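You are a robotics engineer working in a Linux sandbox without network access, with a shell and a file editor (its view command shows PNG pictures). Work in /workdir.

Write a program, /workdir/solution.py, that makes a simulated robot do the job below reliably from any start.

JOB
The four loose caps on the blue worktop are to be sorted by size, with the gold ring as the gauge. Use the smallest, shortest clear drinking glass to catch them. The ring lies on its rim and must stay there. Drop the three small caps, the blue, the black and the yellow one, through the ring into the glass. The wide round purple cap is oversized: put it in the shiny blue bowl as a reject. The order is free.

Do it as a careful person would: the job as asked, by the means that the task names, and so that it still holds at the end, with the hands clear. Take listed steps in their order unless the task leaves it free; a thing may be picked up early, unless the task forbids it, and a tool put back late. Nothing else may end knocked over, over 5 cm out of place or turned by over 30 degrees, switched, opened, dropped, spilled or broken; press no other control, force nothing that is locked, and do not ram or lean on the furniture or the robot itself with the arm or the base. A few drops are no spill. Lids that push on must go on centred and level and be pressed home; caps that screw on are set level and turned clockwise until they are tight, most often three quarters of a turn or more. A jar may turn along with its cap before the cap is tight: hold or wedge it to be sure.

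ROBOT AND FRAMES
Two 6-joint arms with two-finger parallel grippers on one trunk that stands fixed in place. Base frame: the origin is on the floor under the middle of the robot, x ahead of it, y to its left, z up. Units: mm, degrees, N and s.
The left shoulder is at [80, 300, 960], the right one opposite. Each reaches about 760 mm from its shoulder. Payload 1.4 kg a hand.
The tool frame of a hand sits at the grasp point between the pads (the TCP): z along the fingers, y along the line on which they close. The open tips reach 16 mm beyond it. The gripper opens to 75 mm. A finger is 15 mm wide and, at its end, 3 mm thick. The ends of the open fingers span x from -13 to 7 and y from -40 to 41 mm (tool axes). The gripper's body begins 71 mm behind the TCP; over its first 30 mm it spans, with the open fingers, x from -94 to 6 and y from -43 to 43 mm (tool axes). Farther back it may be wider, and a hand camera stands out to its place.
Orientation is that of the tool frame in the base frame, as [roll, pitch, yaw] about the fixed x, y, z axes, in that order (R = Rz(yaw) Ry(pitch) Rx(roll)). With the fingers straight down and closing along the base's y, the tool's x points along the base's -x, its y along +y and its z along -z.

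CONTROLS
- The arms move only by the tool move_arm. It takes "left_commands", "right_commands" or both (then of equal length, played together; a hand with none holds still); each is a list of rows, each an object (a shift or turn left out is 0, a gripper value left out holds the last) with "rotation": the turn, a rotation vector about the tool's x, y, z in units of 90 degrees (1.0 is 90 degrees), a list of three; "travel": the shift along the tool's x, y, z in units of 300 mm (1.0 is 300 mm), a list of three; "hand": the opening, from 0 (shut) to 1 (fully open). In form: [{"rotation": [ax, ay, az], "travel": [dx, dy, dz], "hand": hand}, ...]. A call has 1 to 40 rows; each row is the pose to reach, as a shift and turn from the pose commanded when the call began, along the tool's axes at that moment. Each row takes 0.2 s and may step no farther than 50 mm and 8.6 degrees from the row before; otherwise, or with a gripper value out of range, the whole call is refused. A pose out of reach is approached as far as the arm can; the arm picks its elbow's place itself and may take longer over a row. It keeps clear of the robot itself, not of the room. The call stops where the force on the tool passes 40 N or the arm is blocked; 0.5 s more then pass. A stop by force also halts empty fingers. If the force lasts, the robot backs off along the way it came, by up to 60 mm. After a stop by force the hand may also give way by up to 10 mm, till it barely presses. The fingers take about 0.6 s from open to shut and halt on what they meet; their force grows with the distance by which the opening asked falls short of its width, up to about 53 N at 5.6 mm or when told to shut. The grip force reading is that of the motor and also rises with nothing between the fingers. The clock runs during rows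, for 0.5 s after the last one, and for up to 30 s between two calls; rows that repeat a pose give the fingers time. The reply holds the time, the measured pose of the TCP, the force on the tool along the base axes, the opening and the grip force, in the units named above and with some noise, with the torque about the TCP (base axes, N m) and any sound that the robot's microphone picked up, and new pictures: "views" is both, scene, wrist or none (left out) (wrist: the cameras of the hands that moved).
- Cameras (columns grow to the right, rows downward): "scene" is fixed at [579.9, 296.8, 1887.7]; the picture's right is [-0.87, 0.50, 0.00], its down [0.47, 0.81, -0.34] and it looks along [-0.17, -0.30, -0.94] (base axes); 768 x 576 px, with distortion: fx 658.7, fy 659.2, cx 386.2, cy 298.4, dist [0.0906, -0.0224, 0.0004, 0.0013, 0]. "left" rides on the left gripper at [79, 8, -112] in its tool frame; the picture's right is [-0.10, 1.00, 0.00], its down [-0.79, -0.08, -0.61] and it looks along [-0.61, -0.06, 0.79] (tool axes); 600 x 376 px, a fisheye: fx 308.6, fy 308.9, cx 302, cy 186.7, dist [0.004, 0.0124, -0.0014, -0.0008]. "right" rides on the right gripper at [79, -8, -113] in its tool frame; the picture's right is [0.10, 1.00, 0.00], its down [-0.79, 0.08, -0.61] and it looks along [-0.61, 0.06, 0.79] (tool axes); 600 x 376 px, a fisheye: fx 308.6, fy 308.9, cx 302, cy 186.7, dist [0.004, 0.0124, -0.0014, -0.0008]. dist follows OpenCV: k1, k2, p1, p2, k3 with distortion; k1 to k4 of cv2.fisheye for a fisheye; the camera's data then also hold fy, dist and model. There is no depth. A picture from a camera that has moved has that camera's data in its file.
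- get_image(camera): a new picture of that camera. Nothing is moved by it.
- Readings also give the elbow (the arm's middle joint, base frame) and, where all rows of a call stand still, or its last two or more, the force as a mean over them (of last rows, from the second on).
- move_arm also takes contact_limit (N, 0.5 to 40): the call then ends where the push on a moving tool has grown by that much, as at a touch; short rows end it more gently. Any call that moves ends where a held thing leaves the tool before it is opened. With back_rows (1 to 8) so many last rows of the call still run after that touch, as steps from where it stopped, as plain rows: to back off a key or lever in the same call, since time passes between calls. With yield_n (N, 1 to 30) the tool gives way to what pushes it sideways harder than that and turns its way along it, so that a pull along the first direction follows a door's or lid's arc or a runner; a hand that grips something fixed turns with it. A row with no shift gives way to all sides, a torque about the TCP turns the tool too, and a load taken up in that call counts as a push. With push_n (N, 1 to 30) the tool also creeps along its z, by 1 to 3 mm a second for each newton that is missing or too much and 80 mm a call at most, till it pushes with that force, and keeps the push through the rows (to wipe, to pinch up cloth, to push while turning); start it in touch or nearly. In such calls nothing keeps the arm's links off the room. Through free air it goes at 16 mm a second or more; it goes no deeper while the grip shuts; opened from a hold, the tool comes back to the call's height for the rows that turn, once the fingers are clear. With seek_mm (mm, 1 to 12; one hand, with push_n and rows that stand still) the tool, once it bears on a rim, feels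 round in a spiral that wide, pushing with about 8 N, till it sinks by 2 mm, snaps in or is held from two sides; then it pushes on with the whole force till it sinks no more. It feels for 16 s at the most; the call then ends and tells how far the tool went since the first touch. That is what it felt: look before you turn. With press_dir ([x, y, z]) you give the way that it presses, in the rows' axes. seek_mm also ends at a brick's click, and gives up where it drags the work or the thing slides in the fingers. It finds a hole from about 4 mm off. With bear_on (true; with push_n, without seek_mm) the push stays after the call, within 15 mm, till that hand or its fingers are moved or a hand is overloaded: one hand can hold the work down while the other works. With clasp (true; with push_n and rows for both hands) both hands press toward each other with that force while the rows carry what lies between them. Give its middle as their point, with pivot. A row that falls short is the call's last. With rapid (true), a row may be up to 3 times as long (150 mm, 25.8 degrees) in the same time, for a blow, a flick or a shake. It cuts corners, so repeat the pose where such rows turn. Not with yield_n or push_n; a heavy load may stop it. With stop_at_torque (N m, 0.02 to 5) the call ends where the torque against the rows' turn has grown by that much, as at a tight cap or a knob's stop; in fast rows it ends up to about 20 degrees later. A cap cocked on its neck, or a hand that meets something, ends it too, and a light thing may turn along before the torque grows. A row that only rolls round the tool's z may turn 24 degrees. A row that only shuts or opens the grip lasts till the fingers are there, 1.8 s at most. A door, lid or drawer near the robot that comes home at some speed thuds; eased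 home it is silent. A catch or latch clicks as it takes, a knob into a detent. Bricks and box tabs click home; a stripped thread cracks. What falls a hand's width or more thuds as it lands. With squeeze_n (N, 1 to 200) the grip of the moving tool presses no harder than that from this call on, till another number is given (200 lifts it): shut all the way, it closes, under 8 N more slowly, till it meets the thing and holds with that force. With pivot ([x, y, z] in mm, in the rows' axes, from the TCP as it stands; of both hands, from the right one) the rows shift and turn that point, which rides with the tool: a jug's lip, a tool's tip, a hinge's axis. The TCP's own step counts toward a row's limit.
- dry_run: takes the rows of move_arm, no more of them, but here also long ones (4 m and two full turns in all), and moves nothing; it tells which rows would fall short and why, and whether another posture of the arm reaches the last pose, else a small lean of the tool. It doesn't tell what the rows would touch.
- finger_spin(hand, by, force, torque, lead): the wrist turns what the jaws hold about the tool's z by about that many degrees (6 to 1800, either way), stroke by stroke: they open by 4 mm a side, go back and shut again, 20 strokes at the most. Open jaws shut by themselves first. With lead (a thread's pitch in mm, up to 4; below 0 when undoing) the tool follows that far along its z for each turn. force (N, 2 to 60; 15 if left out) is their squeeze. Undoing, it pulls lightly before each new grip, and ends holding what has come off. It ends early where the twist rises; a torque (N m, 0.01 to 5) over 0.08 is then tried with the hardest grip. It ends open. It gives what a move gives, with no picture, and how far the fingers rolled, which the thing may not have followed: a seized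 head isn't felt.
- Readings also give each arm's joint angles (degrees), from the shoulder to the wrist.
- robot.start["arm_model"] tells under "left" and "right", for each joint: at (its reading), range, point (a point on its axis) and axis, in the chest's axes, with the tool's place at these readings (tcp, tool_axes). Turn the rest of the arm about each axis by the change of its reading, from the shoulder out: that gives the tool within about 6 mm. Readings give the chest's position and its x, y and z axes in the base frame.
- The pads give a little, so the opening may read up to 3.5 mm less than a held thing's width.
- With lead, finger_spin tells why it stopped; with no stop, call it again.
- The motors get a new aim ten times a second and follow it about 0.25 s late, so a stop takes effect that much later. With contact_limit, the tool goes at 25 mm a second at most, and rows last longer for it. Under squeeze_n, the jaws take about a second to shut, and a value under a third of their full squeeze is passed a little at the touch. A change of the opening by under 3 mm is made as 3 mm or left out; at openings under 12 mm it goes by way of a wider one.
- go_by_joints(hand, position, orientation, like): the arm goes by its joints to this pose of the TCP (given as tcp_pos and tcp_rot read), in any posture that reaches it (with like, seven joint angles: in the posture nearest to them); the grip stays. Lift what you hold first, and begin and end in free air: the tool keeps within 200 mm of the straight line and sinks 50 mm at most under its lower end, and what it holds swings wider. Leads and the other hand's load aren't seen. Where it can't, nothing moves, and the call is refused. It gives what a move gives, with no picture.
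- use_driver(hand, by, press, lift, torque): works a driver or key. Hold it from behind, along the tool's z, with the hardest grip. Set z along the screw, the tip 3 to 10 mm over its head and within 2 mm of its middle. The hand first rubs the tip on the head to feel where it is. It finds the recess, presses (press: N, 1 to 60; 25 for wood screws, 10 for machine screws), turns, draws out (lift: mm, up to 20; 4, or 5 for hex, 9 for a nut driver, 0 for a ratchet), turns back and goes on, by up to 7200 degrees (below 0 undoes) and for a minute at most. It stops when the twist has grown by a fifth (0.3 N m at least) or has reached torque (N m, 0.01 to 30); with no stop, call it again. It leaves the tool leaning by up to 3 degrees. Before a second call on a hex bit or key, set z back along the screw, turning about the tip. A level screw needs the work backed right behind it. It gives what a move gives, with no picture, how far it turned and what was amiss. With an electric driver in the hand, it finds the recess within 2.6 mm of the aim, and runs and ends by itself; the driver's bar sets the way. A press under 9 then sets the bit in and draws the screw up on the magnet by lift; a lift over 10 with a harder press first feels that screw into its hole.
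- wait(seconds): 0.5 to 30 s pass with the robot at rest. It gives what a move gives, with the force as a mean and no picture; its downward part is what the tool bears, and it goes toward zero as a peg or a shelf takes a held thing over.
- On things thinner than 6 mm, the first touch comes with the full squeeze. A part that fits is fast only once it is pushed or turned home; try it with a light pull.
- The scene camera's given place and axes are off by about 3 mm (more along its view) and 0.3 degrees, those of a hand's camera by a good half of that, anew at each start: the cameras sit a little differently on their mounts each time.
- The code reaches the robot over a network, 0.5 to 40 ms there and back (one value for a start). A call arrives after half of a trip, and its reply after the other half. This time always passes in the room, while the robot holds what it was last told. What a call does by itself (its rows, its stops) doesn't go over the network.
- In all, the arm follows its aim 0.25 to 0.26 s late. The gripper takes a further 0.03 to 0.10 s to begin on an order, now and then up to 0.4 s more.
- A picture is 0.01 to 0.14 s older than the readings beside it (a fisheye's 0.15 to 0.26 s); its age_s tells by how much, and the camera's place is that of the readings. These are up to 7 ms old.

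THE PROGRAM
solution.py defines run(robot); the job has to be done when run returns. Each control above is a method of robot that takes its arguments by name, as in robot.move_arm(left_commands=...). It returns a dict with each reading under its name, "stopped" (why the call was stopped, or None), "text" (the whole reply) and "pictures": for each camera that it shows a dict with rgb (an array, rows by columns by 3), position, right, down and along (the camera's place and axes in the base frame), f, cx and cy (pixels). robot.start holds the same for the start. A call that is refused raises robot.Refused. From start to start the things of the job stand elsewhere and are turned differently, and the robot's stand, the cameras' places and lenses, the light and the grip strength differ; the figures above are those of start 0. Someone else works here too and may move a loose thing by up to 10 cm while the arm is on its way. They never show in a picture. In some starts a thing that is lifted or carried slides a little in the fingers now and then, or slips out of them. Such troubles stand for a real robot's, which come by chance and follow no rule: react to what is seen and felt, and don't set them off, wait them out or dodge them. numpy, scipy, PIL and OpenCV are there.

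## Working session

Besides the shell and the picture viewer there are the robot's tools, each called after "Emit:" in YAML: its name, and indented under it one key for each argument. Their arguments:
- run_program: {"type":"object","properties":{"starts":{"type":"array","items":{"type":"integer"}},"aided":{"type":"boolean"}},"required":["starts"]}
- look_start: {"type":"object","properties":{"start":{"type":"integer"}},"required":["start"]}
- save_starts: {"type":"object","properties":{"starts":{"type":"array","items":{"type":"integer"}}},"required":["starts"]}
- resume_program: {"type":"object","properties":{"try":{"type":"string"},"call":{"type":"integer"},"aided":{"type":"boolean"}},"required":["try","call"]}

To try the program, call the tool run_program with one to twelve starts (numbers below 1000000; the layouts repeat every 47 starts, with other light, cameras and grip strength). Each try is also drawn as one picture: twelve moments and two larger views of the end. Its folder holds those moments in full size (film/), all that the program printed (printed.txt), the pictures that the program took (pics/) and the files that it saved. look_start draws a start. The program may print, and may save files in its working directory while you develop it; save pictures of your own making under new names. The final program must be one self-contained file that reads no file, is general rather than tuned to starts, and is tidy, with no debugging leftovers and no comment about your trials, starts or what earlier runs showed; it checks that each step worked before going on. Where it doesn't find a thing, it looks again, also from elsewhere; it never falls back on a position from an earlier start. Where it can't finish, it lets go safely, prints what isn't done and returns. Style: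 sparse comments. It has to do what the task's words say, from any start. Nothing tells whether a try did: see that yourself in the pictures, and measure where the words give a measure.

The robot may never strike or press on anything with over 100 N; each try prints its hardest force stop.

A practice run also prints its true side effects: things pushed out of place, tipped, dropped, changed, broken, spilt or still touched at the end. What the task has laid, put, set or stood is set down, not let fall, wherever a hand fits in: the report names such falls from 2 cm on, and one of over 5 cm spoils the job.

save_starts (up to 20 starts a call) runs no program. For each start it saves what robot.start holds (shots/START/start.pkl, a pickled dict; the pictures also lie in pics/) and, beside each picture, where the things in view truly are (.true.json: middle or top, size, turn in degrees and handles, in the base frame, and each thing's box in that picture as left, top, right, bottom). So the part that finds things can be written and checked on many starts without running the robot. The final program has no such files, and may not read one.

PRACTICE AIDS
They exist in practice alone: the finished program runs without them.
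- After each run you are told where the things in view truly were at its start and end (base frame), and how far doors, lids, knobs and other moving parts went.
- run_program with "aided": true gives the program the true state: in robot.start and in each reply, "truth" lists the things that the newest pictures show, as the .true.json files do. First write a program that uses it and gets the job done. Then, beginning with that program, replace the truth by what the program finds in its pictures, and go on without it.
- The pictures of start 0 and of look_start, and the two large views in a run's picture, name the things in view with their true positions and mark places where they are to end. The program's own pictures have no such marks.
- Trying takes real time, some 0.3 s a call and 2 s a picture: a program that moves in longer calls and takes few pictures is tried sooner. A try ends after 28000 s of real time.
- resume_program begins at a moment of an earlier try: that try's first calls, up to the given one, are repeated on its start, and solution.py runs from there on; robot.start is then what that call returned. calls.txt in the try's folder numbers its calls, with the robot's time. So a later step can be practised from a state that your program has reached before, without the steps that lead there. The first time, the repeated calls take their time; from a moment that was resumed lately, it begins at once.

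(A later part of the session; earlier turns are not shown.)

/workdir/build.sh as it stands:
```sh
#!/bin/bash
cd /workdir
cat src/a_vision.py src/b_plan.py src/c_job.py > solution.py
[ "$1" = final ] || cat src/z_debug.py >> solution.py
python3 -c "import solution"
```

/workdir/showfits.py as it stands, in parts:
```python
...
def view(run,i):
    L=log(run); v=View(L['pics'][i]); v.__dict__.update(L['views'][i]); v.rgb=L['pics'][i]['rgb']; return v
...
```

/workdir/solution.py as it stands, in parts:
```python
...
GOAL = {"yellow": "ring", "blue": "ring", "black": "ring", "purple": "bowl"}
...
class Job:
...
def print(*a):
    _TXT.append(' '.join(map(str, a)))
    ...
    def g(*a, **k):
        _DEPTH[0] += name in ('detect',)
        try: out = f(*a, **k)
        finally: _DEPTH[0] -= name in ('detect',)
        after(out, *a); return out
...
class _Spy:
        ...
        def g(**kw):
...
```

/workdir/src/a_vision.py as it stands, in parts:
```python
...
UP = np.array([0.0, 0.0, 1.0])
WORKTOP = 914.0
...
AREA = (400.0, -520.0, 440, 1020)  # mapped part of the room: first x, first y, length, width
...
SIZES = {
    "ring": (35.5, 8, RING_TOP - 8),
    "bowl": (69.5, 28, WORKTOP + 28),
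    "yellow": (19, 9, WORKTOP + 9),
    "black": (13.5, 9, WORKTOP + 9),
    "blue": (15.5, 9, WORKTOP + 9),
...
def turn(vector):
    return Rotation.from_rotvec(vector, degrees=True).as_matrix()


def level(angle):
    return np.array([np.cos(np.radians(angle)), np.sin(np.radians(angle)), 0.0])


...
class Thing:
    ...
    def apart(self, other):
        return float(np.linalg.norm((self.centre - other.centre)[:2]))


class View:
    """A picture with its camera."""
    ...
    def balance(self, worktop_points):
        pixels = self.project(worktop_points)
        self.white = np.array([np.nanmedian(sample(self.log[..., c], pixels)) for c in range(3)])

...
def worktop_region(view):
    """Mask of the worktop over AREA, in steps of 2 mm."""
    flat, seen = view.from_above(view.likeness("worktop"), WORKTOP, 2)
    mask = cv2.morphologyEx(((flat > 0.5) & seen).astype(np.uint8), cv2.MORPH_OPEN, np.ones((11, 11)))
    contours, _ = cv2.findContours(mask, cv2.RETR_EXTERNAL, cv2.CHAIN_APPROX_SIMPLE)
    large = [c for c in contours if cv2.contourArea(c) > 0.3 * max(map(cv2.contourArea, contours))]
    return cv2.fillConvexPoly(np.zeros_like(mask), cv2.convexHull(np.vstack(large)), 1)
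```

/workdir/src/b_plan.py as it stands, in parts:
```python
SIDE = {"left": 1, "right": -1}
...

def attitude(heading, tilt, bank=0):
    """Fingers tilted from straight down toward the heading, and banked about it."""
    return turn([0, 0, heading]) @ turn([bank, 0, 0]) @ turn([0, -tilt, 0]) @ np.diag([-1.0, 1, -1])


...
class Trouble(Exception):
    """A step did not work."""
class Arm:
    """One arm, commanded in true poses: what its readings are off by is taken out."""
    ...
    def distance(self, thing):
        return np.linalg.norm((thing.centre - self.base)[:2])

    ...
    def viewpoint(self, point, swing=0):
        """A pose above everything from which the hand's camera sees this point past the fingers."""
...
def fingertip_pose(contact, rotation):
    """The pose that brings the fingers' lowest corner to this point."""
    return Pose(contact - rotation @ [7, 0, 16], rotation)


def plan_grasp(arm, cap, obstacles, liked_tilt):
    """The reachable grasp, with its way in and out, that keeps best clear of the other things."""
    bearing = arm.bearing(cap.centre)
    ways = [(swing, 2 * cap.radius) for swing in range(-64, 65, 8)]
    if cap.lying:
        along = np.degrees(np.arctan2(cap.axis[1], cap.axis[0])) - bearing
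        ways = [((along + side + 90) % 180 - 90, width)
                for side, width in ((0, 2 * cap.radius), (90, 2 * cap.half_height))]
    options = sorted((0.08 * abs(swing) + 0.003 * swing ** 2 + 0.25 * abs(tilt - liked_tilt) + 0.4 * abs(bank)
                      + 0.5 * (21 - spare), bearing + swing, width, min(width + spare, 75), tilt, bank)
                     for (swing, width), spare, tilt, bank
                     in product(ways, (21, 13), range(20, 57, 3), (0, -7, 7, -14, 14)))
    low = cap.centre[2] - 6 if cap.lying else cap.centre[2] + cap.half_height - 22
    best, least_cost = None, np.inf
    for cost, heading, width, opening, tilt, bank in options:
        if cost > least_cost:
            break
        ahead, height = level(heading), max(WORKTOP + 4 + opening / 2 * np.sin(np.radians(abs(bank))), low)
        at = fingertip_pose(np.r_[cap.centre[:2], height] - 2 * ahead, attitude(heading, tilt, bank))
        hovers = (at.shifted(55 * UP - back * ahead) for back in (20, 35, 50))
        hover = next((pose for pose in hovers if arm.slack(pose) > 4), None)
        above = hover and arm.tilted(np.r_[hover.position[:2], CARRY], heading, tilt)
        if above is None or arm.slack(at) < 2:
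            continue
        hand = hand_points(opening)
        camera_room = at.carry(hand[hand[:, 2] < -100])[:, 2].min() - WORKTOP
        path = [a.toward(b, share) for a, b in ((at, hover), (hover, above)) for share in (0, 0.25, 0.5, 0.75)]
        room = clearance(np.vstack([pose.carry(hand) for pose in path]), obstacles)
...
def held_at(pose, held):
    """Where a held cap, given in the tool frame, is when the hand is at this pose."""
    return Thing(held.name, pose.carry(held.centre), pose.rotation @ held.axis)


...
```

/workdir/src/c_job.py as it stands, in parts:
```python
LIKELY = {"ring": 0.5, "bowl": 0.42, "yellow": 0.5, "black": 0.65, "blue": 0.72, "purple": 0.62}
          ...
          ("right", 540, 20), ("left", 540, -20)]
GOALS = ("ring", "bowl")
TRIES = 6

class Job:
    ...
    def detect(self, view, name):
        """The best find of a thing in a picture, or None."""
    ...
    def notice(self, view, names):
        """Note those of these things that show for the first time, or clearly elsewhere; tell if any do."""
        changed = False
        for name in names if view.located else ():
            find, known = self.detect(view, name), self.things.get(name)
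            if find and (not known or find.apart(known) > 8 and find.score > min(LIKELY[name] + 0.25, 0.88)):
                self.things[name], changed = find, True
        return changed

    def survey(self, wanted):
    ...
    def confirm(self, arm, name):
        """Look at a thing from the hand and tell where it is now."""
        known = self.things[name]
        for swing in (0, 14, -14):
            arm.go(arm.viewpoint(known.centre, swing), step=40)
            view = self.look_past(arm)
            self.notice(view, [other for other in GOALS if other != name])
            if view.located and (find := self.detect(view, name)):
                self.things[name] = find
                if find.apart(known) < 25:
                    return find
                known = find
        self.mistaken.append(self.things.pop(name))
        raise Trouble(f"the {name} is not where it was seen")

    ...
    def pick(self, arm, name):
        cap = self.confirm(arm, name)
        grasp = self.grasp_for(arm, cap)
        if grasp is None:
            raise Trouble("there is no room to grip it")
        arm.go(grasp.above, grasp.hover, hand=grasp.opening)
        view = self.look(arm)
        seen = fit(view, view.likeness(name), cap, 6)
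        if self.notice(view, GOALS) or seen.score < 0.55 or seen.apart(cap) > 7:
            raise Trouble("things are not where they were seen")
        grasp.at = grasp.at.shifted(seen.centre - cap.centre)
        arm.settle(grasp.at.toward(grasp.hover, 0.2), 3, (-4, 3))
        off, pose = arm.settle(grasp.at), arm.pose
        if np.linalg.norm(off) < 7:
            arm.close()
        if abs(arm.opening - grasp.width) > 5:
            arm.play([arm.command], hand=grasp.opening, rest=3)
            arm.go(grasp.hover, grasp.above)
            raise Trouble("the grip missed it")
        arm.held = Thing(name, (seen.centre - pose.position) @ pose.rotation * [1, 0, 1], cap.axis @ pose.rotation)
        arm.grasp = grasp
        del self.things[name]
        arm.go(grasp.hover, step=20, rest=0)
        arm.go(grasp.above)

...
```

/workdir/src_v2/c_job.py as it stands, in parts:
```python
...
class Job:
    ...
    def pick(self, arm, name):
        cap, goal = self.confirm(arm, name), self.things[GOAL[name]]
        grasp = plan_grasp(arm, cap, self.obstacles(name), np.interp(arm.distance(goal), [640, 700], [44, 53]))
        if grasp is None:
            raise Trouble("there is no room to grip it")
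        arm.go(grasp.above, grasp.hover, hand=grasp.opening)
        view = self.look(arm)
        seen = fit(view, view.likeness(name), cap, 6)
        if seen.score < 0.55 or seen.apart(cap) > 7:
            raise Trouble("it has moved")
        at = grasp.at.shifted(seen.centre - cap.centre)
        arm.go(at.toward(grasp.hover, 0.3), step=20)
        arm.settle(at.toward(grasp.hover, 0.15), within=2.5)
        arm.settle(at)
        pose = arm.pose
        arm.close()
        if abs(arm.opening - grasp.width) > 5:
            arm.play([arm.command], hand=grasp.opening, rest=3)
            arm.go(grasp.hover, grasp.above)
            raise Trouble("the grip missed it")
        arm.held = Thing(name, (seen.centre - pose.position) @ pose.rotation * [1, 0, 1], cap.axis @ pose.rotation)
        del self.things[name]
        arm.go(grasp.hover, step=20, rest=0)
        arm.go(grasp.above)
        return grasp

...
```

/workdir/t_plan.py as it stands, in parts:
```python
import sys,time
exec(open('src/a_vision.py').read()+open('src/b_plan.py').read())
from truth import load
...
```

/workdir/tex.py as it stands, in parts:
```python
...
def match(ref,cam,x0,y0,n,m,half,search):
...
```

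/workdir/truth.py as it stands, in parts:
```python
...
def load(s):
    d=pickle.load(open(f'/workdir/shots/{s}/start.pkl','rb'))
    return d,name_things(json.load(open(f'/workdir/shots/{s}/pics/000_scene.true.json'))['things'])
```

```bash
cd /workdir && cp -r src src_v3 && python3 - <<'E'
import re
p='src/b_plan.py'; s=open(p).read()
def rep(a,b):
    global s
    assert s.count(a)==1,(a,s.count(a)); s=s.replace(a,b)
rep('''def attitude(heading, tilt, bank=0):
    """Fingers tilted from straight down toward the heading, and banked about it."""
    return turn([0, 0, heading]) @ turn([bank, 0, 0]) @ turn([0, -tilt, 0]) @ np.diag([-1.0, 1, -1])''',
'''def attitude(heading, tilt):
    """Fingers tilted from straight down toward the heading."""
    return turn([0, 0, heading]) @ turn([0, -tilt, 0]) @ np.diag([-1.0, 1, -1])''')
rep('''    options = sorted((0.08 * abs(swing) + 0.003 * swing ** 2 + 0.25 * abs(tilt - liked_tilt) + 0.4 * abs(bank)
                      + 0.5 * (21 - spare), bearing + swing, width, min(width + spare, 75), tilt, bank)
                     for (swing, width), spare, tilt, bank
                     in product(ways, (21, 13), range(20, 57, 3), (0, -7, 7, -14, 14)))
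    low = cap.centre[2] - 6 if cap.lying else cap.centre[2] + cap.half_height - 22
    best, least_cost = None, np.inf
    for cost, heading, width, opening, tilt, bank in options:
        if cost > least_cost:
            break
        ahead, height = level(heading), max(WORKTOP + 4 + opening / 2 * np.sin(np.radians(abs(bank))), low)
        at = fingertip_pose(np.r_[cap.centre[:2], height] - 2 * ahead, attitude(heading, tilt, bank))
''','''    options = sorted((0.08 * abs(swing) + 0.003 * swing ** 2 + 0.25 * abs(tilt - liked_tilt) + 0.5 * (21 - spare),
                      bearing + swing, width, min(width + spare, 75), tilt)
                     for (swing, width), spare, tilt in product(ways, (21, 13), range(20, 57, 3)))
    height = max(cap.centre[2] + (-6 if cap.lying else cap.half_height - 22), WORKTOP + 4)
    best, least_cost = None, np.inf
    for cost, heading, width, opening, tilt in options:
        if cost > least_cost:
            break
        ahead = level(heading)
        at = fingertip_pose(np.r_[cap.centre[:2], height] - 2 * ahead, attitude(heading, tilt))
''')
open(p,'w').write(s)
p='src/c_job.py'; s=open(p).read()
rep('''        """Note those of these things that show for the first time, or clearly elsewhere; tell if any do."""
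        changed = False
        for name in names if view.located else ():
            find, known = self.detect(view, name), self.things.get(name)
            if find and (not known or find.apart(known) > 8 and find.score > min(LIKELY[name] + 0.25, 0.88)):
                self.things[name], changed = find, True
        return changed
''','''        """Note those of these things that show for the first time, or clearly elsewhere."""
        jump = 20 if view.fisheye else 8
        for name in names if view.located else ():
            find, known = self.detect(view, name), self.things.get(name)
            if find and (not known or find.apart(known) > jump and find.score > min(LIKELY[name] + 0.25, 0.88)):
                self.things[name] = find
''')
rep('''        if self.notice(view, GOALS) or seen.score < 0.55 or seen.apart(cap) > 7:
            raise Trouble("things are not where they were seen")''','''        if seen.score < 0.55 or seen.apart(cap) > 7:
            raise Trouble("it is not where it was seen")''')
rep('''self.notice(view, [other for other in GOALS if other != name])''','''self.notice(view, [goal for goal in ("ring", "bowl") if goal != name])''')
rep('''GOALS = ("ring", "bowl")
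''','')
open(p,'w').write(s)
E
./build.sh && python3 t_plan.py 2>&1 | cut -c1-260; grep -h "fit \(yellow\|blue\|black\|purple\)" runs/018*/log.txt | awk '{print $2,$NF}' | sort | awk '{a[$1]=a[$1]" "substr($2,3)} END{for(k in a) print k,a[k]}' | cut -c1-700
```

```text
1 [yellow 44>50 slack 30 short 0 fall 0]  0.3
2 [yellow 44>58 slack 19 short 0 fall 0] [purple 44>50 slack 22 short 0 fall 4]  0.3
3 [purple 47>53 slack 6 short 0 fall 8]  0.8
4 [yellow 44>46 slack 22 short 0 fall 0] [purple 50>56 slack 7 short 0 fall 8] purple tilt 50 swing -24 open 75 rooms 20,62,44,67 fall 8;  0.8
5 [yellow 44>50 slack 28 short 0 fall 0]  0.3
6 [purple 44>47 slack 26 short 0 fall 3]  0.3
8 blue tilt 44 swing 32 open 52.0 rooms 20,52,31,108 fall 0; black tilt 44 swing 32 open 48.0 rooms 15,58,31,138 fall 0;  0.7
9 [yellow 50>72 slack 27 short 0 fall 0]  0.3
10 [yellow 44>48 slack 25 short 0 fall 0] [purple 44>44 slack 23 short 0 fall 1]  0.3
11 [yellow 44>54 slack 28 short 0 fall 0] blue tilt 50 swing 24 open 52.0 rooms 18,55,35,130 fall 0;  0.4
12 [yellow 44>60 slack 20 short 0 fall 0]  0.3
13 [purple 47>50 slack 8 short 0 fall 3]  0.6
14 [yellow 44>50 slack 23 short 0 fall 0] blue tilt 50 swing 32 open 52.0 rooms 20,57,34,126 fall 0; [purple 47>50 slack 7 short 0 fall 3]  0.9
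15 [purple 44>50 slack 29 short 0 fall 4]  0.4
17 [yellow 44>50 slack 27 short 0 fall 0] [purple 44>44 slack 24 short 0 fall 1]  0.3
18 [yellow 47>65 slack 24 short 0 fall 0] purple tilt 44 swing 32 open 75 rooms 14,84,55,110 fall 1;  0.5
19 [yellow 44>58 slack 27 short 0 fall 0] blue tilt 47 swing 24 open 52.0 rooms 18,58,34,117 fall 0; [purple 47>50 slack 7 short 0 fall 3]  0.8
20 [yellow 47>65 slack 28 short 0 fall 0]  0.3
21 [yellow 44>46 slack 30 short 0 fall 0] blue tilt 44 swing 24 open 52.0 rooms 20,53,34,113 fall 0; black tilt 44 swing 48 open 48.0 rooms 16,60,34,150 fall 0; [purple 44>53 slack 20 short 0 fall 5]  1.0
22 [yellow 44>48 slack 23 short 0 fall 0] [purple 44>53 slack 21 short 0 fall 5]  0.5
23 [yellow 44>56 slack 20 short 0 fall 0] [purple 47>50 slack 9 short 0 fall 3]  0.7
25 [yellow 44>56 slack 25 short 0 fall 0] blue tilt 50 swing 24 open 52.0 rooms 20,57,35,127 fall 0; [purple 47>50 slack 10 short 0 fall 3]  0.8
26 [yellow 44>48 slack 30 short 0 fall 0] [purple 53>59 slack 7 short 0 fall 12] purple tilt 53 swing 0 open 75 rooms 18,52,46,130 fall 12;  0.7
27 [yellow 44>50 slack 25 short 0 fall 0]  0.3
28 [yellow 44>46 slack 23 short 0 fall 0]  0.3
29 [yellow 44>52 slack 24 short 0 fall 0]  0.3
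30 [yellow 44>54 slack 24 short 0 fall 0] [purple 53>65 slack 8 short 7 fall 19] purple tilt 53 swing 0 open 75 rooms 71,102,66,128 fall 19;  0.5
31 [yellow 44>54 slack 23 short 0 fall 0]  0.3
32 blue tilt 44 swing 32 open 52.0 rooms 16,53,32,113 fall 0;  0.5
34 [yellow 44>50 slack 22 short 0 fall 0]  0.3
35 [purple 50>53 slack 7 short 0 fall 7]  0.8
36 [yellow 44>50 slack 26 short 0 fall 0] blue tilt 50 swing 32 open 52.0 rooms 19,56,34,124 fall 0;  0.4
37 purple tilt 56 swing 56 open 75 rooms 17,57,57,153 fall 9;  1.2
38 [yellow 50>70 slack 21 short 0 fall 0]  0.3
39 [yellow 44>58 slack 20 short 0 fall 0]  0.3
40 black tilt 47 swing 40 open 48.0 rooms 15,57,30,149 fall 0;  0.7
41 [yellow 44>46 slack 26 short 0 fall 0] [purple 44>44 slack 20 short 0 fall 1]  0.3
42 [yellow 47>65 slack 20 short 0 fall 0] [purple 44>50 slack 24 short 0 fall 4]  0.3
43 [yellow 44>46 slack 26 short 0 fall 0]  0.3
44 [yellow 44>50 slack 24 short 0 fall 0] [purple 44>50 slack 20 short 0 fall 4]  0.4
45 purple tilt 44 swing 8 open 69.8 rooms 10,48,43,131 fall 1;  0.8
46 [yellow 44>44 slack 25 short 0 fall 0] [purple 44>53 slack 30 short 0 fall 5]  0.6
purple  0.51 0.62 0.64 0.73 0.74 0.81 0.83 0.88 1.00 1.00 1.00 1.00 1.00 1.00 1.00 1.00 1.00 1.00 1.00 1.00 1.00
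yellow  0.46 0.47 0.48 0.48 0.48 0.50 0.50 0.61 0.94 0.95 0.96 0.96 0.96 0.97 0.97 0.97 0.97 0.97 0.97 0.98 0.98 0.98 0.98 0.98 0.98 0.98 0.98 0.98 0.98 0.98 0.98 0.98 0.98 0.99 0.99 0.99 0.99 0.99 0.99 0.99 1.00
black  0.25 0.27 0.35 0.39 0.41 0.42 0.44 0.49 0.52 0.52 0.53 0.53 0.54 0.54 0.55 0.87 0.87 0.87 0.90 0.90 0.93 0.93 0.93 0.93 0.93 0.93 0.94 0.94 0.95
blue  0.30 0.36 0.38 0.38 0.41 0.42 0.45 0.52 0.54 0.63 0.67 0.70 0.75 1.00 1.00 1.00 1.00 1.00 1.00 1.00 1.00 1.00 1.00 1.00 1.00 1.00 1.00 1.00 1.00 1.00 1.00 1.00 1.00 1.00 1.00
```

```bash
cd /workdir && cat > src/z_inject.py <<'E'


_PLAN = {'cap': ['yellow'], 'slip': ['blue', 'purple'], 'goal': ['black', 'purple']}
_pick, _release = Job.pick, Job.release
def _pick2(job, arm, name):
    if name in _PLAN['cap']:
        _PLAN['cap'].remove(name); job.things[name].centre = job.things[name].centre + [45, -55, 0]; print('Trouble INJECTED: belief of', name)
    return _pick(job, arm, name)
def _release2(job, arm):
    name = arm.held.name
    if name in _PLAN['slip']:
        _PLAN['slip'].remove(name); print('Trouble INJECTED: slip of', name)
        real = arm.robot
        class R:
            def __getattr__(s, k): return getattr(real, k)
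            def move_arm(s, **kw):
                arm.robot = real
                key = arm.name + '_commands'; rows = kw[key]
                real.move_arm(**{key: rows[:1]})
                real.move_arm(**{key: [{'hand': min(1, (arm.opening + 8) / 75)}] * 3})
                return {**real.move_arm(**{key: [{'hand': 0}] * 3}), 'stopped': 'the held thing left the tool'}
        arm.robot = R()
    elif name in _PLAN['goal']:
        _PLAN['goal'].remove(name); g = job.things[GOAL[name]]; g.centre = g.centre + [-40, -70, 0]; print('Trouble INJECTED: belief of', g.name)
    return _release(job, arm)
Job.pick, Job.release = _pick2, _release2
E
./build.sh && cat src/z_inject.py >> solution.py && python3 -c "import solution"
```

```text
(no output)
```

Emit:
run_program:
  starts: [40,34,36]
  aided: true

```text
start 40: the program ran to its end; ended at 602 s after 325 calls; force stops 0; side effects: vinegar/cap on the floor; laundry detergent/cap on the floor; picture: runs/020_start40/film.png
truly, at the start (base frame, mm): lid middle [590.0, -90.0, 923.0], turned -180.0 degrees; glass top [475.0, -30.0, 921.0], turned -116.0 degrees; lid middle [510.0, -100.0, 923.0], turned -180.0 degrees; lid middle [540.0, -170.0, 923.0], turned -180.0 degrees; lid middle [500.0, 140.0, 934.0], turned -180.0 degrees; breakfast bowl top [574.0, 273.0, 920.0], turned -113.0 degrees; jar ring middle [476.0, -30.0, 1012.0], turned -116.0 degrees; cereal bowl middle [574.0, 273.0, 942.0], turned -113.0 degrees; jar gripper middle [570.0, -402.0, 927.0], turned -120.0 degrees; tall tumbler middle [600.0, -300.0, 994.0], turned -180.0 degrees; cross screwdriver middle [500.0, -560.0, 929.0], turned -96.0 degrees; drinking glass middle [476.0, -30.0, 959.0], turned -116.0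 degrees; blue leaflet middle [630.0, 478.0, 914.0], its own corners [[800.0, 541.0, 914.0], [460.0, 540.0, 914.0], [460.0, 416.0, 914.0], [800.0, 416.0, 914.0]], 100% lying open; narrow drawer middle [663.0, -411.0, 764.0], slid to 0.0 (shut 0.0, open 354.0); stapler arm middle [686.0, 475.0, 957.0], turned to -0.0 degrees (shut 0.0, open 6.0); snack box middle [730.0, -292.0, 934.0], turned 180.0 degrees
truly, at the end (base frame, mm): glass top [475.0, -30.0, 921.0], turned -116.0 degrees; lid middle [477.0, -28.0, 948.0], turned 149.0 degrees; lid middle [475.0, -31.0, 930.0], turned -162.0 degrees; lid middle [327.0, 315.0, 29.0], turned -153.0 degrees; breakfast bowl top [574.0, 273.0, 920.0], turned -113.0 degrees; jar ring middle [476.0, -30.0, 1012.0], turned -116.0 degrees; tall tumbler middle [600.0, -300.0, 994.0], turned -180.0 degrees; cereal bowl middle [574.0, 273.0, 942.0], turned -113.0 degrees; jar gripper middle [570.0, -402.0, 927.0], turned -120.0 degrees; cross screwdriver middle [500.0, -560.0, 929.0], turned -96.0 degrees; drinking glass middle [476.0, -30.0, 959.0], turned -116.0 degrees; blue leaflet middle [630.0, 478.0, 914.0], its own corners [[800.0, 541.0, 914.0], [460.0, 540.0, 914.0], [460.0, 416.0, 914.0], [800.0, 416.0, 914.0]], 100% lying open; air fryer heat dial middle [686.0, -444.0, 1189.0], turned to 0.0 degrees (shut 0.0, open 270.0); stapler arm middle [686.0, 475.0, 957.0], turned to -0.0 degrees (shut 0.0, open 6.0); air fryer timer dial middle [686.0, -512.0, 1189.0], turned to 0.0 degrees (shut 0.0, open 270.0)
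truly, parts that move: narrow drawer slides from 0 (shut) to 354 (open) mm: 0 at the start, 0 to 0 on the way, 0 at the end; stapler arm turns from 0 (shut) to 6 (open) degrees: -0 at the start, -0 to -0 on the way, -0 at the end; coffee maker pod lid turns from 0 (shut) to 95 (open) degrees: -0 at the start, -0 to -0 on the way, -0 at the end; air fryer basket slides from 0 (shut) to 180 (open) mm: 0 at the start, 0 to 0 on the way, 0 at the end; air fryer heat dial turns from 0 (shut) to 270 (open) degrees: 0 at the start, 0 to 0 on the way, 0 at the end; air fryer timer dial turns from 0 (shut) to 270 (open) degrees: 0 at the start, 0 to 0 on the way, 0 at the end; wide drawer slides from 0 (shut) to 354 (open) mm: 0 at the start, 0 to 0 on the way, 0 at the end; coffee maker filter lid turns from 0 (shut) to 95 (open) degrees: -0 at the start, -0 to -0 on the way, -0 at the end
Trouble INJECTED: belief of yellow
Trouble INJECTED: slip of blue
Trouble with the blue cap: it slipped out of the fingers
Trouble INJECTED: belief of ring
Trouble INJECTED: slip of purple
Trouble with the purple cap: it slipped out of the fingers
Trouble with the blue cap: it does not show in its place
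Trouble with the purple cap: the purple is not where it was seen
Trouble with the blue cap: it does not show in its place
Trouble with the purple cap: the purple is not where it was seen
Trouble with the blue cap: it does not show in its place
Trouble with the purple cap: the purple is not where it was seen
Trouble with the blue cap: it does not show in its place
Trouble with the purple cap: the purple is not where it was seen
Trouble with the blue cap: it does not show in its place
Trouble with the purple cap: the purple is not where it was seen
Not done: the blue cap is not in its place; the purple cap is not in its place

start 34: the program ran to its end; ended at 314 s after 186 calls; force stops 0; side effects: laundry detergent/cap on the floor; picture: runs/020_start34/film.png
truly, at the start (base frame, mm): lid middle [590.0, -140.0, 923.0], turned -180.0 degrees; glass top [584.0, -30.0, 921.0], turned 19.0 degrees; lid middle [510.0, -150.0, 923.0], turned -180.0 degrees; lid middle [540.0, -220.0, 923.0], turned -180.0 degrees; lid middle [500.0, 90.0, 934.0], turned -180.0 degrees; breakfast bowl top [576.0, 270.0, 920.0], turned -110.0 degrees; jar ring middle [584.0, -30.0, 1012.0], turned 19.0 degrees; cereal bowl middle [576.0, 270.0, 942.0], turned -110.0 degrees; jar gripper middle [570.0, -452.0, 927.0], turned -120.0 degrees; tall tumbler middle [600.0, -350.0, 994.0], turned -180.0 degrees; blue leaflet middle [630.0, 428.0, 914.0], its own corners [[800.0, 491.0, 914.0], [460.0, 490.0, 914.0], [460.0, 366.0, 914.0], [800.0, 366.0, 914.0]], 100% lying open; cross screwdriver middle [500.0, -610.0, 929.0], turned -96.0 degrees; drinking glass middle [584.0, -30.0, 959.0], turned 19.0 degrees; stapler arm middle [686.0, 425.0, 957.0], turned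 to -0.0 degrees (shut 0.0, open 6.0); narrow drawer middle [663.0, -461.0, 764.0], slid to 0.0 (shut 0.0, open 354.0); stapler middle [700.0, 425.0, 935.0], turned -90.0 degrees
truly, at the end (base frame, mm): lid middle [579.0, -43.0, 955.0], turned 152.0 degrees; glass top [584.0, -30.0, 921.0], turned 19.0 degrees; lid middle [593.0, -21.0, 948.0], turned 170.0 degrees; lid middle [333.0, 105.0, 20.0], turned 93.0 degrees; breakfast bowl top [576.0, 270.0, 920.0], turned -110.0 degrees; jar ring middle [584.0, -30.0, 1012.0], turned 19.0 degrees; tall tumbler middle [600.0, -350.0, 994.0], turned -180.0 degrees; cereal bowl middle [576.0, 270.0, 942.0], turned -110.0 degrees; jar gripper middle [570.0, -452.0, 927.0], turned -120.0 degrees; cross screwdriver middle [500.0, -610.0, 929.0], turned -96.0 degrees; blue leaflet middle [630.0, 428.0, 914.0], its own corners [[800.0, 491.0, 914.0], [460.0, 490.0, 914.0], [460.0, 366.0, 914.0], [800.0, 366.0, 914.0]], 100% lying open; stapler arm middle [686.0, 425.0, 957.0], turned to -0.0 degrees (shut 0.0, open 6.0); air fryer heat dial middle [686.0, -494.0, 1189.0], turned to 0.0 degrees (shut 0.0, open 270.0); drinking glass middle [584.0, -30.0, 959.0], turned 19.0 degrees
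truly, parts that move: stapler arm turns from 0 (shut) to 6 (open) degrees: -0 at the start, -0 to -0 on the way, -0 at the end; narrow drawer slides from 0 (shut) to 354 (open) mm: 0 at the start, 0 to 0 on the way, 0 at the end; wide drawer slides from 0 (shut) to 354 (open) mm: 0 at the start, 0 to 0 on the way, 0 at the end; coffee maker pod lid turns from 0 (shut) to 95 (open) degrees: -0 at the start, -0 to -0 on the way, -0 at the end; air fryer basket slides from 0 (shut) to 180 (open) mm: 0 at the start, 0 to 0 on the way, 0 at the end; air fryer heat dial turns from 0 (shut) to 270 (open) degrees: 0 at the start, 0 to 0 on the way, 0 at the end; air fryer timer dial turns from 0 (shut) to 270 (open) degrees: 0 at the start, 0 to 0 on the way, 0 at the end; coffee maker filter lid turns from 0 (shut) to 95 (open) degrees: -0 at the start, -0 to -0 on the way, -0 at the end
Trouble INJECTED: belief of yellow
Trouble INJECTED: slip of blue
Trouble with the blue cap: it slipped out of the fingers
Trouble INJECTED: belief of ring
Trouble INJECTED: slip of purple
Trouble with the purple cap: it slipped out of the fingers
Trouble with the purple cap: the purple is not where it was seen
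Trouble with the purple cap: the purple is not where it was seen
Trouble with the purple cap: the purple is not where it was seen
Trouble with the purple cap: the purple is not where it was seen
Trouble with the purple cap: the purple is not where it was seen
Not done: the purple cap is not in its place

start 36: the program ran to its end; ended at 265 s after 151 calls; force stops 0; side effects: none; picture: runs/020_start36/film.png
truly, at the start (base frame, mm): lid middle [640.0, -140.0, 923.0], turned -180.0 degrees; glass top [593.0, -60.0, 921.0], turned -6.0 degrees; lid middle [560.0, -150.0, 923.0], turned -180.0 degrees; lid middle [590.0, -220.0, 923.0], turned -180.0 degrees; lid middle [550.0, 90.0, 934.0], turned -180.0 degrees; breakfast bowl top [605.0, 233.0, 920.0], turned 118.0 degrees; jar ring middle [593.0, -60.0, 1012.0], turned -6.0 degrees; cereal bowl middle [605.0, 233.0, 942.0], turned 118.0 degrees; jar gripper middle [620.0, -452.0, 927.0], turned -120.0 degrees; tall tumbler middle [650.0, -350.0, 994.0], turned -180.0 degrees; blue leaflet middle [680.0, 428.0, 914.0], its own corners [[850.0, 491.0, 914.0], [510.0, 490.0, 914.0], [510.0, 366.0, 914.0], [850.0, 366.0, 914.0]], 100% lying open; drinking glass middle [593.0, -60.0, 959.0], turned -6.0 degrees; cross screwdriver middle [550.0, -610.0, 929.0], turned -96.0 degrees; stapler arm middle [736.0, 425.0, 957.0], turned to -0.0 degrees (shut 0.0, open 6.0); narrow drawer middle [713.0, -461.0, 764.0], slid to 0.0 (shut 0.0, open 354.0); snack box middle [780.0, -342.0, 934.0], turned 180.0 degrees
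truly, at the end (base frame, mm): lid middle [646.0, -81.0, 930.0], turned -48.0 degrees; glass top [593.0, -60.0, 921.0], turned -6.0 degrees; lid middle [598.0, -58.0, 948.0], turned -172.0 degrees; lid middle [594.0, -59.0, 930.0], turned -164.0 degrees; lid middle [606.0, 232.0, 940.0], turned -180.0 degrees; breakfast bowl top [605.0, 233.0, 920.0], turned 118.0 degrees; jar ring middle [593.0, -60.0, 1012.0], turned -6.0 degrees; cereal bowl middle [605.0, 233.0, 942.0], turned 118.0 degrees; tall tumbler middle [650.0, -350.0, 994.0], turned -180.0 degrees; jar gripper middle [620.0, -452.0, 927.0], turned -120.0 degrees; cross screwdriver middle [550.0, -610.0, 929.0], turned -96.0 degrees; drinking glass middle [593.0, -60.0, 959.0], turned -6.0 degrees; blue leaflet middle [680.0, 428.0, 914.0], its own corners [[850.0, 491.0, 914.0], [510.0, 490.0, 914.0], [510.0, 366.0, 914.0], [850.0, 366.0, 914.0]], 100% lying open
truly, parts that move: stapler arm turns from 0 (shut) to 6 (open) degrees: -0 at the start, -0 to -0 on the way, -0 at the end; narrow drawer slides from 0 (shut) to 354 (open) mm: 0 at the start, 0 to 0 on the way, 0 at the end; wide drawer slides from 0 (shut) to 354 (open) mm: 0 at the start, 0 to 0 on the way, 0 at the end; coffee maker pod lid turns from 0 (shut) to 95 (open) degrees: -0 at the start, -0 to -0 on the way, -0 at the end; air fryer basket slides from 0 (shut) to 180 (open) mm: 0 at the start, 0 to 0 on the way, 0 at the end; air fryer heat dial turns from 0 (shut) to 270 (open) degrees: 0 at the start, 0 to 0 on the way, 0 at the end; air fryer timer dial turns from 0 (shut) to 270 (open) degrees: 0 at the start, 0 to 0 on the way, 0 at the end; coffee maker filter lid turns from 0 (shut) to 95 (open) degrees: -0 at the start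, -0 to -0 on the way, -0 at the end
Trouble INJECTED: belief of yellow
Trouble INJECTED: slip of blue
Trouble with the blue cap: it slipped out of the fingers
Trouble INJECTED: belief of ring
Trouble INJECTED: slip of purple
Trouble with the purple cap: it slipped out of the fingers
Trouble with the blue cap: there is no room to grip it
Trouble INJECTED: belief of bowl
Trouble with the blue cap: there is no room to grip it
Trouble with the blue cap: there is no room to grip it
Trouble with the blue cap: there is no room to grip it
Trouble with the blue cap: there is no room to grip it
Not done: the blue cap is not in its place
```

```bash
cd /workdir && for s in 40 34 36; do echo == $s; grep -B4 -A9 "INJECTED: slip" runs/020_start$s/log.txt | cut -c1-140; done; echo; grep -h "^  detect" runs/01[1-8]*/log.txt | python3 -c "
import sys,re,numpy as np
n=0
for l in sys.stdin:
    v=re.findall(r'\[(.*?)\]',l)
    if len(v)>=2 and 'NONE' not in l:
        d=np.array(v[-1].split(),float); n+=1
        if np.hypot(*d[:2])>12 and 'ring' not in l: print(l.strip())
print(n)" | head -20
```

```text
== 40
  fit blue [-0.6 -0.8  0. ] s=1.00
  settled [ 0.  -0.2  1. ] call 39
  settled [-0.6 -0.9  0.4] call 40
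  closed 30.4 21.2
Trouble INJECTED: slip of blue
   < 45 move_arm ['heard: thud, thud'] >
   < 46 move_arm ['heard: thud, thud, thud'] >
Trouble with the blue cap: it slipped out of the fingers
      TRUE blue [571.0, 85.0, 16.0] 90
pic 11 call 50 scene
  detect blue NONE 
  grasp black (47, 44, 15)
pic 12 call 52 right  n=936 off [-3.7 -3.  -8.4] at [ 385. -155. 1104.] tilt 23 w 0.0
  aside bowl [575.3 275.6 942. ] s=0.72 [2.6 4.5 0. ]
--
  fit purple [-0.2 -0.4  0. ] s=1.00
  settled [ 1.1 -0.8  2.8] call 83
  settled [ 0.2  0.3 -0.4] call 85
  closed 56.9 23.5
Trouble INJECTED: slip of purple
   < 90 move_arm ['heard: thud, thud'] >
Trouble with the purple cap: it slipped out of the fingers
      TRUE purple [327.0, 315.0, 29.0] 90
pic 22 call 95 scene
  detect blue NONE 
  detect purple NONE 
pic 23 call 97 right  n=1030 off [ -5.   -2.2 -10.4] at [ 457. -173. 1098.] tilt 25 w 39.8
  detect blue NONE 
pic 24 call 101 left  n=1166 off [-3.4  2.5 -2.2] at [ 439.  181. 1096.] tilt 26 w 0.0
== 34
  fit blue [-0.6 -0.4  0. ] s=1.00
  settled [-0.3 -0.3 -1.8] call 41
  settled [1.7 0.4 2.1] call 43
  closed 30.8 25.0
Trouble INJECTED: slip of blue
   < 48 move_arm ['heard: thud'] >
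Trouble with the blue cap: it slipped out of the fingers
      TRUE blue [564.0, -109.0, 923.0] 0
pic 11 call 53 scene
  detect blue [ 566.7 -110.9  923. ] s=1.00 
  grasp black (44, 80, 37)
pic 12 call 55 right  n=1136 off [-0.2  1.7  5.9] at [ 385. -190. 1092.] tilt 23 w 0.0
  aside bowl [582.3 270.7 942. ] s=0.67 [0.8 4.4 0. ]
  detect black [ 513.5 -152.3  923. ] s=0.98 [-0.2 -0.4  0. ]
--
  fit purple [-0.2  0.   0. ] s=1.00
  settled [ 0.5 -0.5  3.5] call 85
  settled [0.5 0.6 0. ] call 87
  closed 56.2 26.2
Trouble INJECTED: slip of purple
   < 92 move_arm ['heard: thud, thud'] >
Trouble with the purple cap: it slipped out of the fingers
      TRUE purple [333.0, 105.0, 20.0] 180
pic 22 call 97 scene
  detect purple NONE 
  grasp blue (44, 74, 17)
pic 23 call 99 right  n=1109 off [-0.8  1.5  7. ] at [ 426. -167. 1095.] tilt 27 w 39.8
  aside bowl [585.7 272.7 942. ] s=0.66 [4.2 6.4 0. ]
  detect blue [ 567.5 -110.8  923. ] s=1.00 [0.7 0.1 0. ]
== 36
  fit blue [-0.8 -0.7  0. ] s=1.00
  settled [ 0.6  0.4 -1.3] call 40
  settled [-0.   0.9 -3.2] call 43
  closed 30.8 21.9
Trouble INJECTED: slip of blue
   < 48 move_arm ['heard: thud'] >
Trouble with the blue cap: it slipped out of the fingers
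      TRUE blue [646.0, -81.0, 930.0] 90
pic 11 call 53 scene
  detect blue NONE 
  grasp black (44, 78, 29)
pic 12 call 55 right  n=967 off [-11.5   3.6   2.1] at [ 419. -189. 1098.] tilt 25 w 0.0
  aside bowl [600.1 240.3 942. ] s=0.73 [2.4 4.6 0. ]
  detect black [ 550.8 -147.5  923. ] s=0.97 [-0.5  1.2  0. ]
--
  fit purple [-0.4 -0.1  0. ] s=1.00
  settled [-0.7  1.1  0.3] call 84
  settled [-0.8  0.6  1.2] call 85
  closed 56.4 21.8
Trouble INJECTED: slip of purple
   < 90 move_arm ['heard: thud'] >
Trouble with the purple cap: it slipped out of the fingers
      TRUE purple [535.0, 125.0, 934.0] 0
pic 22 call 95 scene
  detect blue NONE 
  detect purple [526.4 129.2 934. ] s=0.98 
pic 23 call 97 right  n=969 off [-11.6   4.1   1.7] at [ 442. -184. 1097.] tilt 27 w 39.8
  detect blue [639.5 -78.2 929.5] s=0.91 LYING [-0.7  0.7  0. ] 
  grasp blue None

detect black [515.2 -90.8 927.5] s=0.91 LYING [-0.7  0.7  0. ] [14.6 10.5  4.5]
342
```

View /workdir/runs/020_start36/film.png

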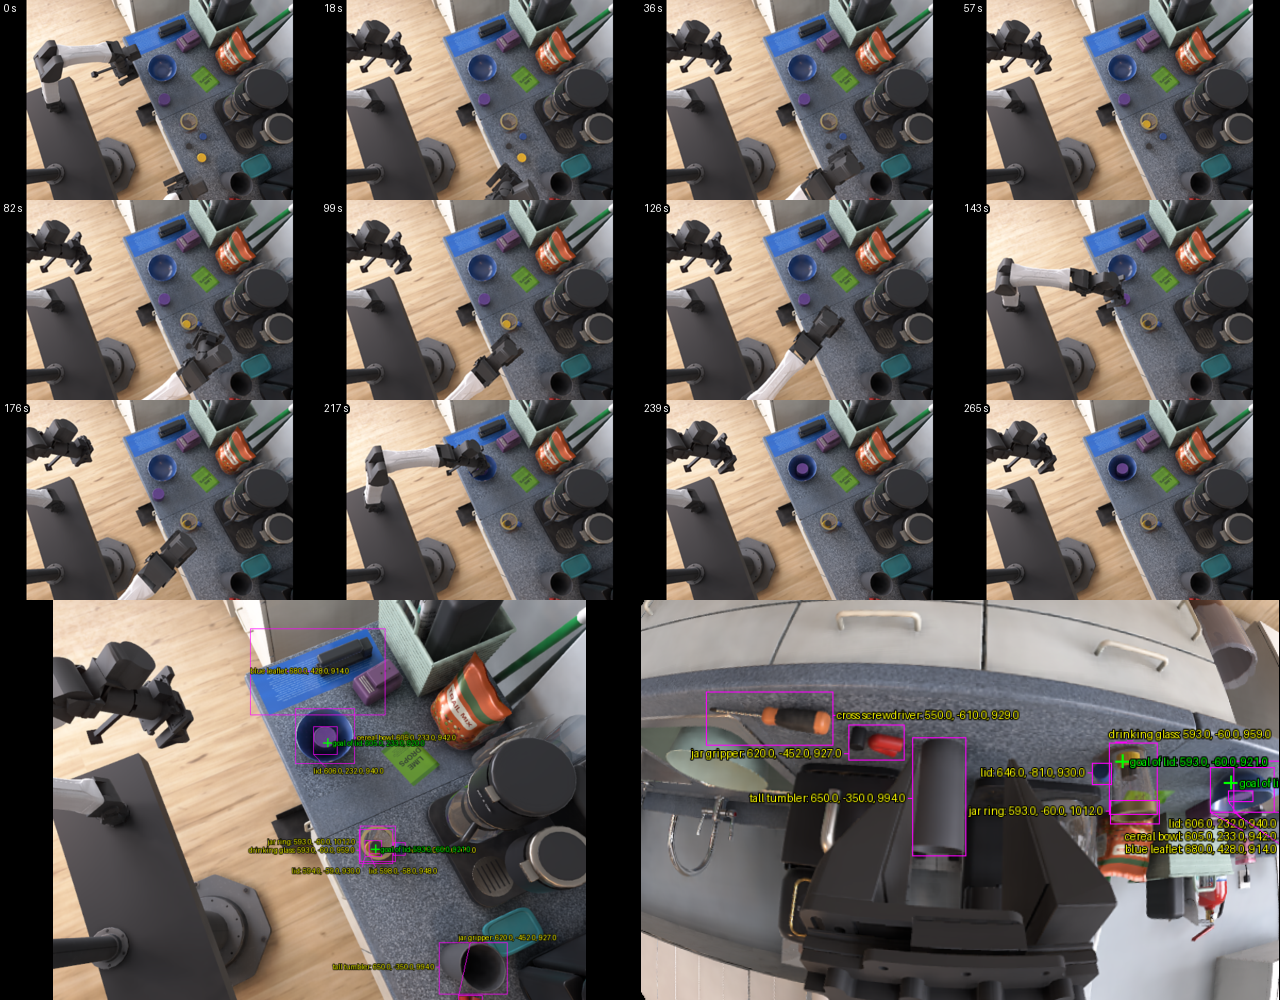

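```bash
cd /workdir && cat truth.py; python3 - <<'E'
import glob,re,numpy as np
from truth import load
n=0
for f in sorted(glob.glob('runs/0*/log.txt')):
    run,s=re.search(r'runs/(\d+)_start(\d+)',f).groups(); s=int(s)
    if int(run)>=19: continue
    d,o=load(s%47); n+=1
    seen={}
    for l in open(f):
        m=re.match(r'\s+(?:detect|TRUE|aside) (\w+) \[(.*?)\]',l)
        if m and m.group(1) in o and (not l.strip().startswith('aside')):
            p=np.array(m.group(2).replace(',',' ').split(),float)
            if m.group(1) in('ring','bowl') or m.group(1) not in seen:
                dd=np.hypot(*(p-o[m.group(1)])[:2])
                if dd>22: print(run,s,l.strip()[:90],round(dd))
            seen[m.group(1)]=1
print(n)
E
grep -h "fit \(yellow\|blue\|black\|purple\)" runs/01[2-8]*/log.txt | python3 -c "
import sys,re,numpy as np
r=[]
for l in sys.stdin:
    d=np.array(re.search(r'\[(.*?)\]',l).group(1).split(),float); r.append((np.linalg.norm(d),l.strip()))
print(len(r)); [print(x[1]) for x in sorted(r,reverse=True)[:12]]"
```

```text
import json,pickle,numpy as np
SZ={32:'blue',28:'black',39:'yellow',58:'purple'}
def name_things(things):
    o={}
    for x in things:
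        if x['name']=='lid':
            k=min(SZ,key=lambda d:abs(d-max(x['size'][:2])))
            o[SZ[k]]=np.array(x['centre'])
        elif x['name']=='jar ring': o['ring']=np.array(x['centre'])
        elif x['name']=='cereal bowl': o['bowl']=np.array(x['centre'])
        elif x['name']=='tall tumbler': o['tumbler']=np.array(x['centre'])
        elif x['name']=='drinking glass': o['glass']=np.array(x['centre'])
    return o
def load(s):
    d=pickle.load(open(f'/workdir/shots/{s}/start.pkl','rb'))
    return d,name_things(json.load(open(f'/workdir/shots/{s}/pics/000_scene.true.json'))['things'])
46
306
fit blue [ 0.3  0.1 -5.1] s=0.67
fit blue [ 0.   0.  -4.9] s=0.63
fit purple [ 0.1 -0.  -4.8] s=0.30
fit black [1.  0.7 4.5] s=0.35
fit black [1.2 0.8 4.3] s=0.39
fit blue [1.4 0.6 4. ] s=0.44
fit blue [1.5 0.6 3.4] s=0.63
fit purple [ 1.3 -0.4  3.4] s=0.83
fit blue [ 0.4  0.2 -3.2] s=0.41
fit blue [1.1 0.5 2.8] s=0.60
fit black [ 0.6  0.4 -2.9] s=0.25
fit purple [ 1.4 -0.2  2.6] s=0.51
```

```bash
cd /workdir && cat > t_edge.py <<'E'
import sys,time
exec(open('src/a_vision.py').read()+open('src/b_plan.py').read())
from truth import load
class Rb: pass
tl=lambda p:round(np.degrees(np.arccos(-p.rotation[2,2])))
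for s in range(47):
    d,o=load(s); rb=Rb(); rb.start=d
    v=View(d['pictures']['scene']); x, y = np.mgrid[520:760:8, -320:320:8]; v.balance(np.dstack([x, y, np.full(x.shape, WORKTOP)]))
    reg=worktop_region(v); edge=AREA[0]+2*np.argmax(reg[:,int((0-AREA[1])/2)])
    T={k:Thing(k,o[k].astype(float)) for k in SIZES}
    arms={h:Arm(rb,h) for h in SIDE}; line=f'edge {edge:.0f} ring {T["ring"].centre[0]-edge:.0f} bowl {T["bowl"].centre[0]-edge:.0f} '
    for k in GOAL:
        cap=T.pop(k); arm=arms['left' if k=='purple' else 'right']; goal=T[GOAL[k]]; arm.held=None; obs=list(T.values())
        g=plan_grasp(arm,cap,obs,np.interp(arm.distance(goal), [640, 700], [44, 53]))
        arm.held=Thing(k,g.at.rotation.T@(cap.centre-g.at.position),g.at.rotation.T@UP)
        vp=arm.viewpoint(goal.centre)
        f=lambda p:round(held_at(p,arm.held).centre[0]-edge)
        if k in('black','purple'): line+=f'| {k} {f(g.at)} {f(g.above)} vp {f(vp)} t{tl(vp)-g.tilt} '
    print(s,line)
E
python3 t_edge.py
```

```text
0 edge 446 ring 65 bowl 124 | black 64 45 vp 71 t-6 | purple 54 36 vp 68 t-16 
1 edge 490 ring 83 bowl 146 | black 70 51 vp 77 t2 | purple 60 42 vp 63 t-8 
2 edge 538 ring 89 bowl 146 | black 72 53 vp 57 t8 | purple 62 43 vp 49 t-4 
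3 edge 492 ring 49 bowl 196 | black 68 48 vp 43 t0 | purple 58 40 vp 91 t-3 
4 edge 494 ring 46 bowl 220 | black 66 47 vp 40 t0 | purple 56 42 vp 98 t-6 
5 edge 492 ring 74 bowl 126 | black 68 49 vp 69 t4 | purple 58 40 vp 43 t-8 
6 edge 420 ring 98 bowl 226 | black 90 70 vp 104 t-8 | purple 80 63 vp 146 t-6 
7 edge 486 ring 38 bowl 101 | black 74 55 vp 32 t0 | purple 64 46 vp 31 t-12 
8 edge 430 ring 79 bowl 98 | black 80 66 vp 85 t-10 | purple 70 51 vp 44 t-16 
9 edge 464 ring 196 bowl 113 | black 96 76 vp 114 t2 | purple 86 68 vp 58 t-16 
10 edge 418 ring 114 bowl 230 | black 92 74 vp 109 t2 | purple 82 63 vp 147 t-8 
11 edge 486 ring 126 bowl 158 | black 74 55 vp 107 t8 | purple 64 46 vp 74 t-8 
12 edge 444 ring 145 bowl 109 | black 66 47 vp 104 t8 | purple 56 38 vp 53 t-16 
13 edge 488 ring 36 bowl 210 | black 72 53 vp 30 t0 | purple 62 44 vp 102 t-5 
14 edge 456 ring 140 bowl 244 | black 104 85 vp 134 t4 | purple 94 76 vp 135 t-5 
15 edge 424 ring 105 bowl 227 | black 86 66 vp 99 t0 | purple 76 59 vp 134 t-4 
16 edge 480 ring 42 bowl 89 | black 80 60 vp 48 t-6 | purple 70 52 vp 34 t-16 
17 edge 476 ring 95 bowl 179 | black 134 115 vp 90 t4 | purple 124 105 vp 95 t-8 
18 edge 470 ring 175 bowl 84 | black 90 70 vp 118 t5 | purple 80 61 vp 30 t-16 
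19 edge 490 ring 147 bowl 216 | black 70 51 vp 128 t8 | purple 60 42 vp 107 t-3 
20 edge 400 ring 246 bowl 199 | black 160 141 vp 188 t5 | purple 150 131 vp 129 t-12 
21 edge 484 ring 64 bowl 210 | black 76 70 vp 58 t0 | purple 66 47 vp 99 t-2 
22 edge 494 ring 89 bowl 194 | black 66 47 vp 83 t2 | purple 56 38 vp 84 t-2 
23 edge 484 ring 150 bowl 214 | black 76 57 vp 131 t8 | purple 66 48 vp 106 t-5 
24 edge 420 ring 72 bowl 140 | black 90 70 vp 77 t-10 | purple 80 63 vp 84 t-16 
25 edge 484 ring 119 bowl 222 | black 76 57 vp 101 t8 | purple 66 47 vp 111 t-5 
26 edge 522 ring 52 bowl 220 | black 88 68 vp 46 t0 | purple 78 60 vp 83 t-7 
27 edge 494 ring 69 bowl 76 | black 66 47 vp 64 t4 | purple 56 39 vp 20 t-16 
28 edge 488 ring 63 bowl 126 | black 72 53 vp 57 t0 | purple 62 44 vp 56 t-12 
29 edge 494 ring 127 bowl 131 | black 66 46 vp 108 t8 | purple 56 38 vp 48 t-8 
30 edge 548 ring 86 bowl 213 | black 62 42 vp 67 t8 | purple 52 34 vp 64 t-5 
31 edge 484 ring 109 bowl 111 | black 76 57 vp 91 t8 | purple 66 48 vp 41 t-12 
32 edge 450 ring 76 bowl 118 | black 60 41 vp 82 t-11 | purple 50 33 vp 63 t-16 
33 edge 430 ring 110 bowl 118 | black 80 61 vp 104 t0 | purple 70 52 vp 62 t-16 
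34 edge 400 ring 184 bowl 176 | black 110 91 vp 179 t4 | purple 100 82 vp 120 t-16 
35 edge 450 ring 95 bowl 267 | black 110 92 vp 89 t0 | purple 100 82 vp 144 t-6 
36 edge 478 ring 115 bowl 127 | black 82 63 vp 109 t4 | purple 72 54 vp 57 t-12 
37 edge 426 ring 111 bowl 97 | black 84 64 vp 105 t0 | purple 74 56 vp 44 t-28 
38 edge 486 ring 155 bowl 128 | black 74 55 vp 75 t2 | purple 64 45 vp 58 t-12 
39 edge 474 ring 161 bowl 136 | black 86 67 vp 129 t8 | purple 76 58 vp 66 t-12 
40 edge 400 ring 76 bowl 174 | black 110 101 vp 81 t-13 | purple 100 81 vp 118 t-16 
41 edge 410 ring 140 bowl 227 | black 100 81 vp 134 t0 | purple 90 72 vp 146 t-8 
42 edge 522 ring 158 bowl 158 | black 88 68 vp 98 t5 | purple 78 61 vp 61 t-4 
43 edge 472 ring 75 bowl 154 | black 88 69 vp 69 t0 | purple 78 60 vp 71 t-8 
44 edge 494 ring 95 bowl 178 | black 66 47 vp 89 t4 | purple 56 38 vp 83 t-4 
45 edge 474 ring 42 bowl 106 | black 86 67 vp 36 t0 | purple 76 57 vp 37 t-12 
46 edge 464 ring 69 bowl 224 | black 96 80 vp 64 t-6 | purple 86 67 vp 127 t-4 
```

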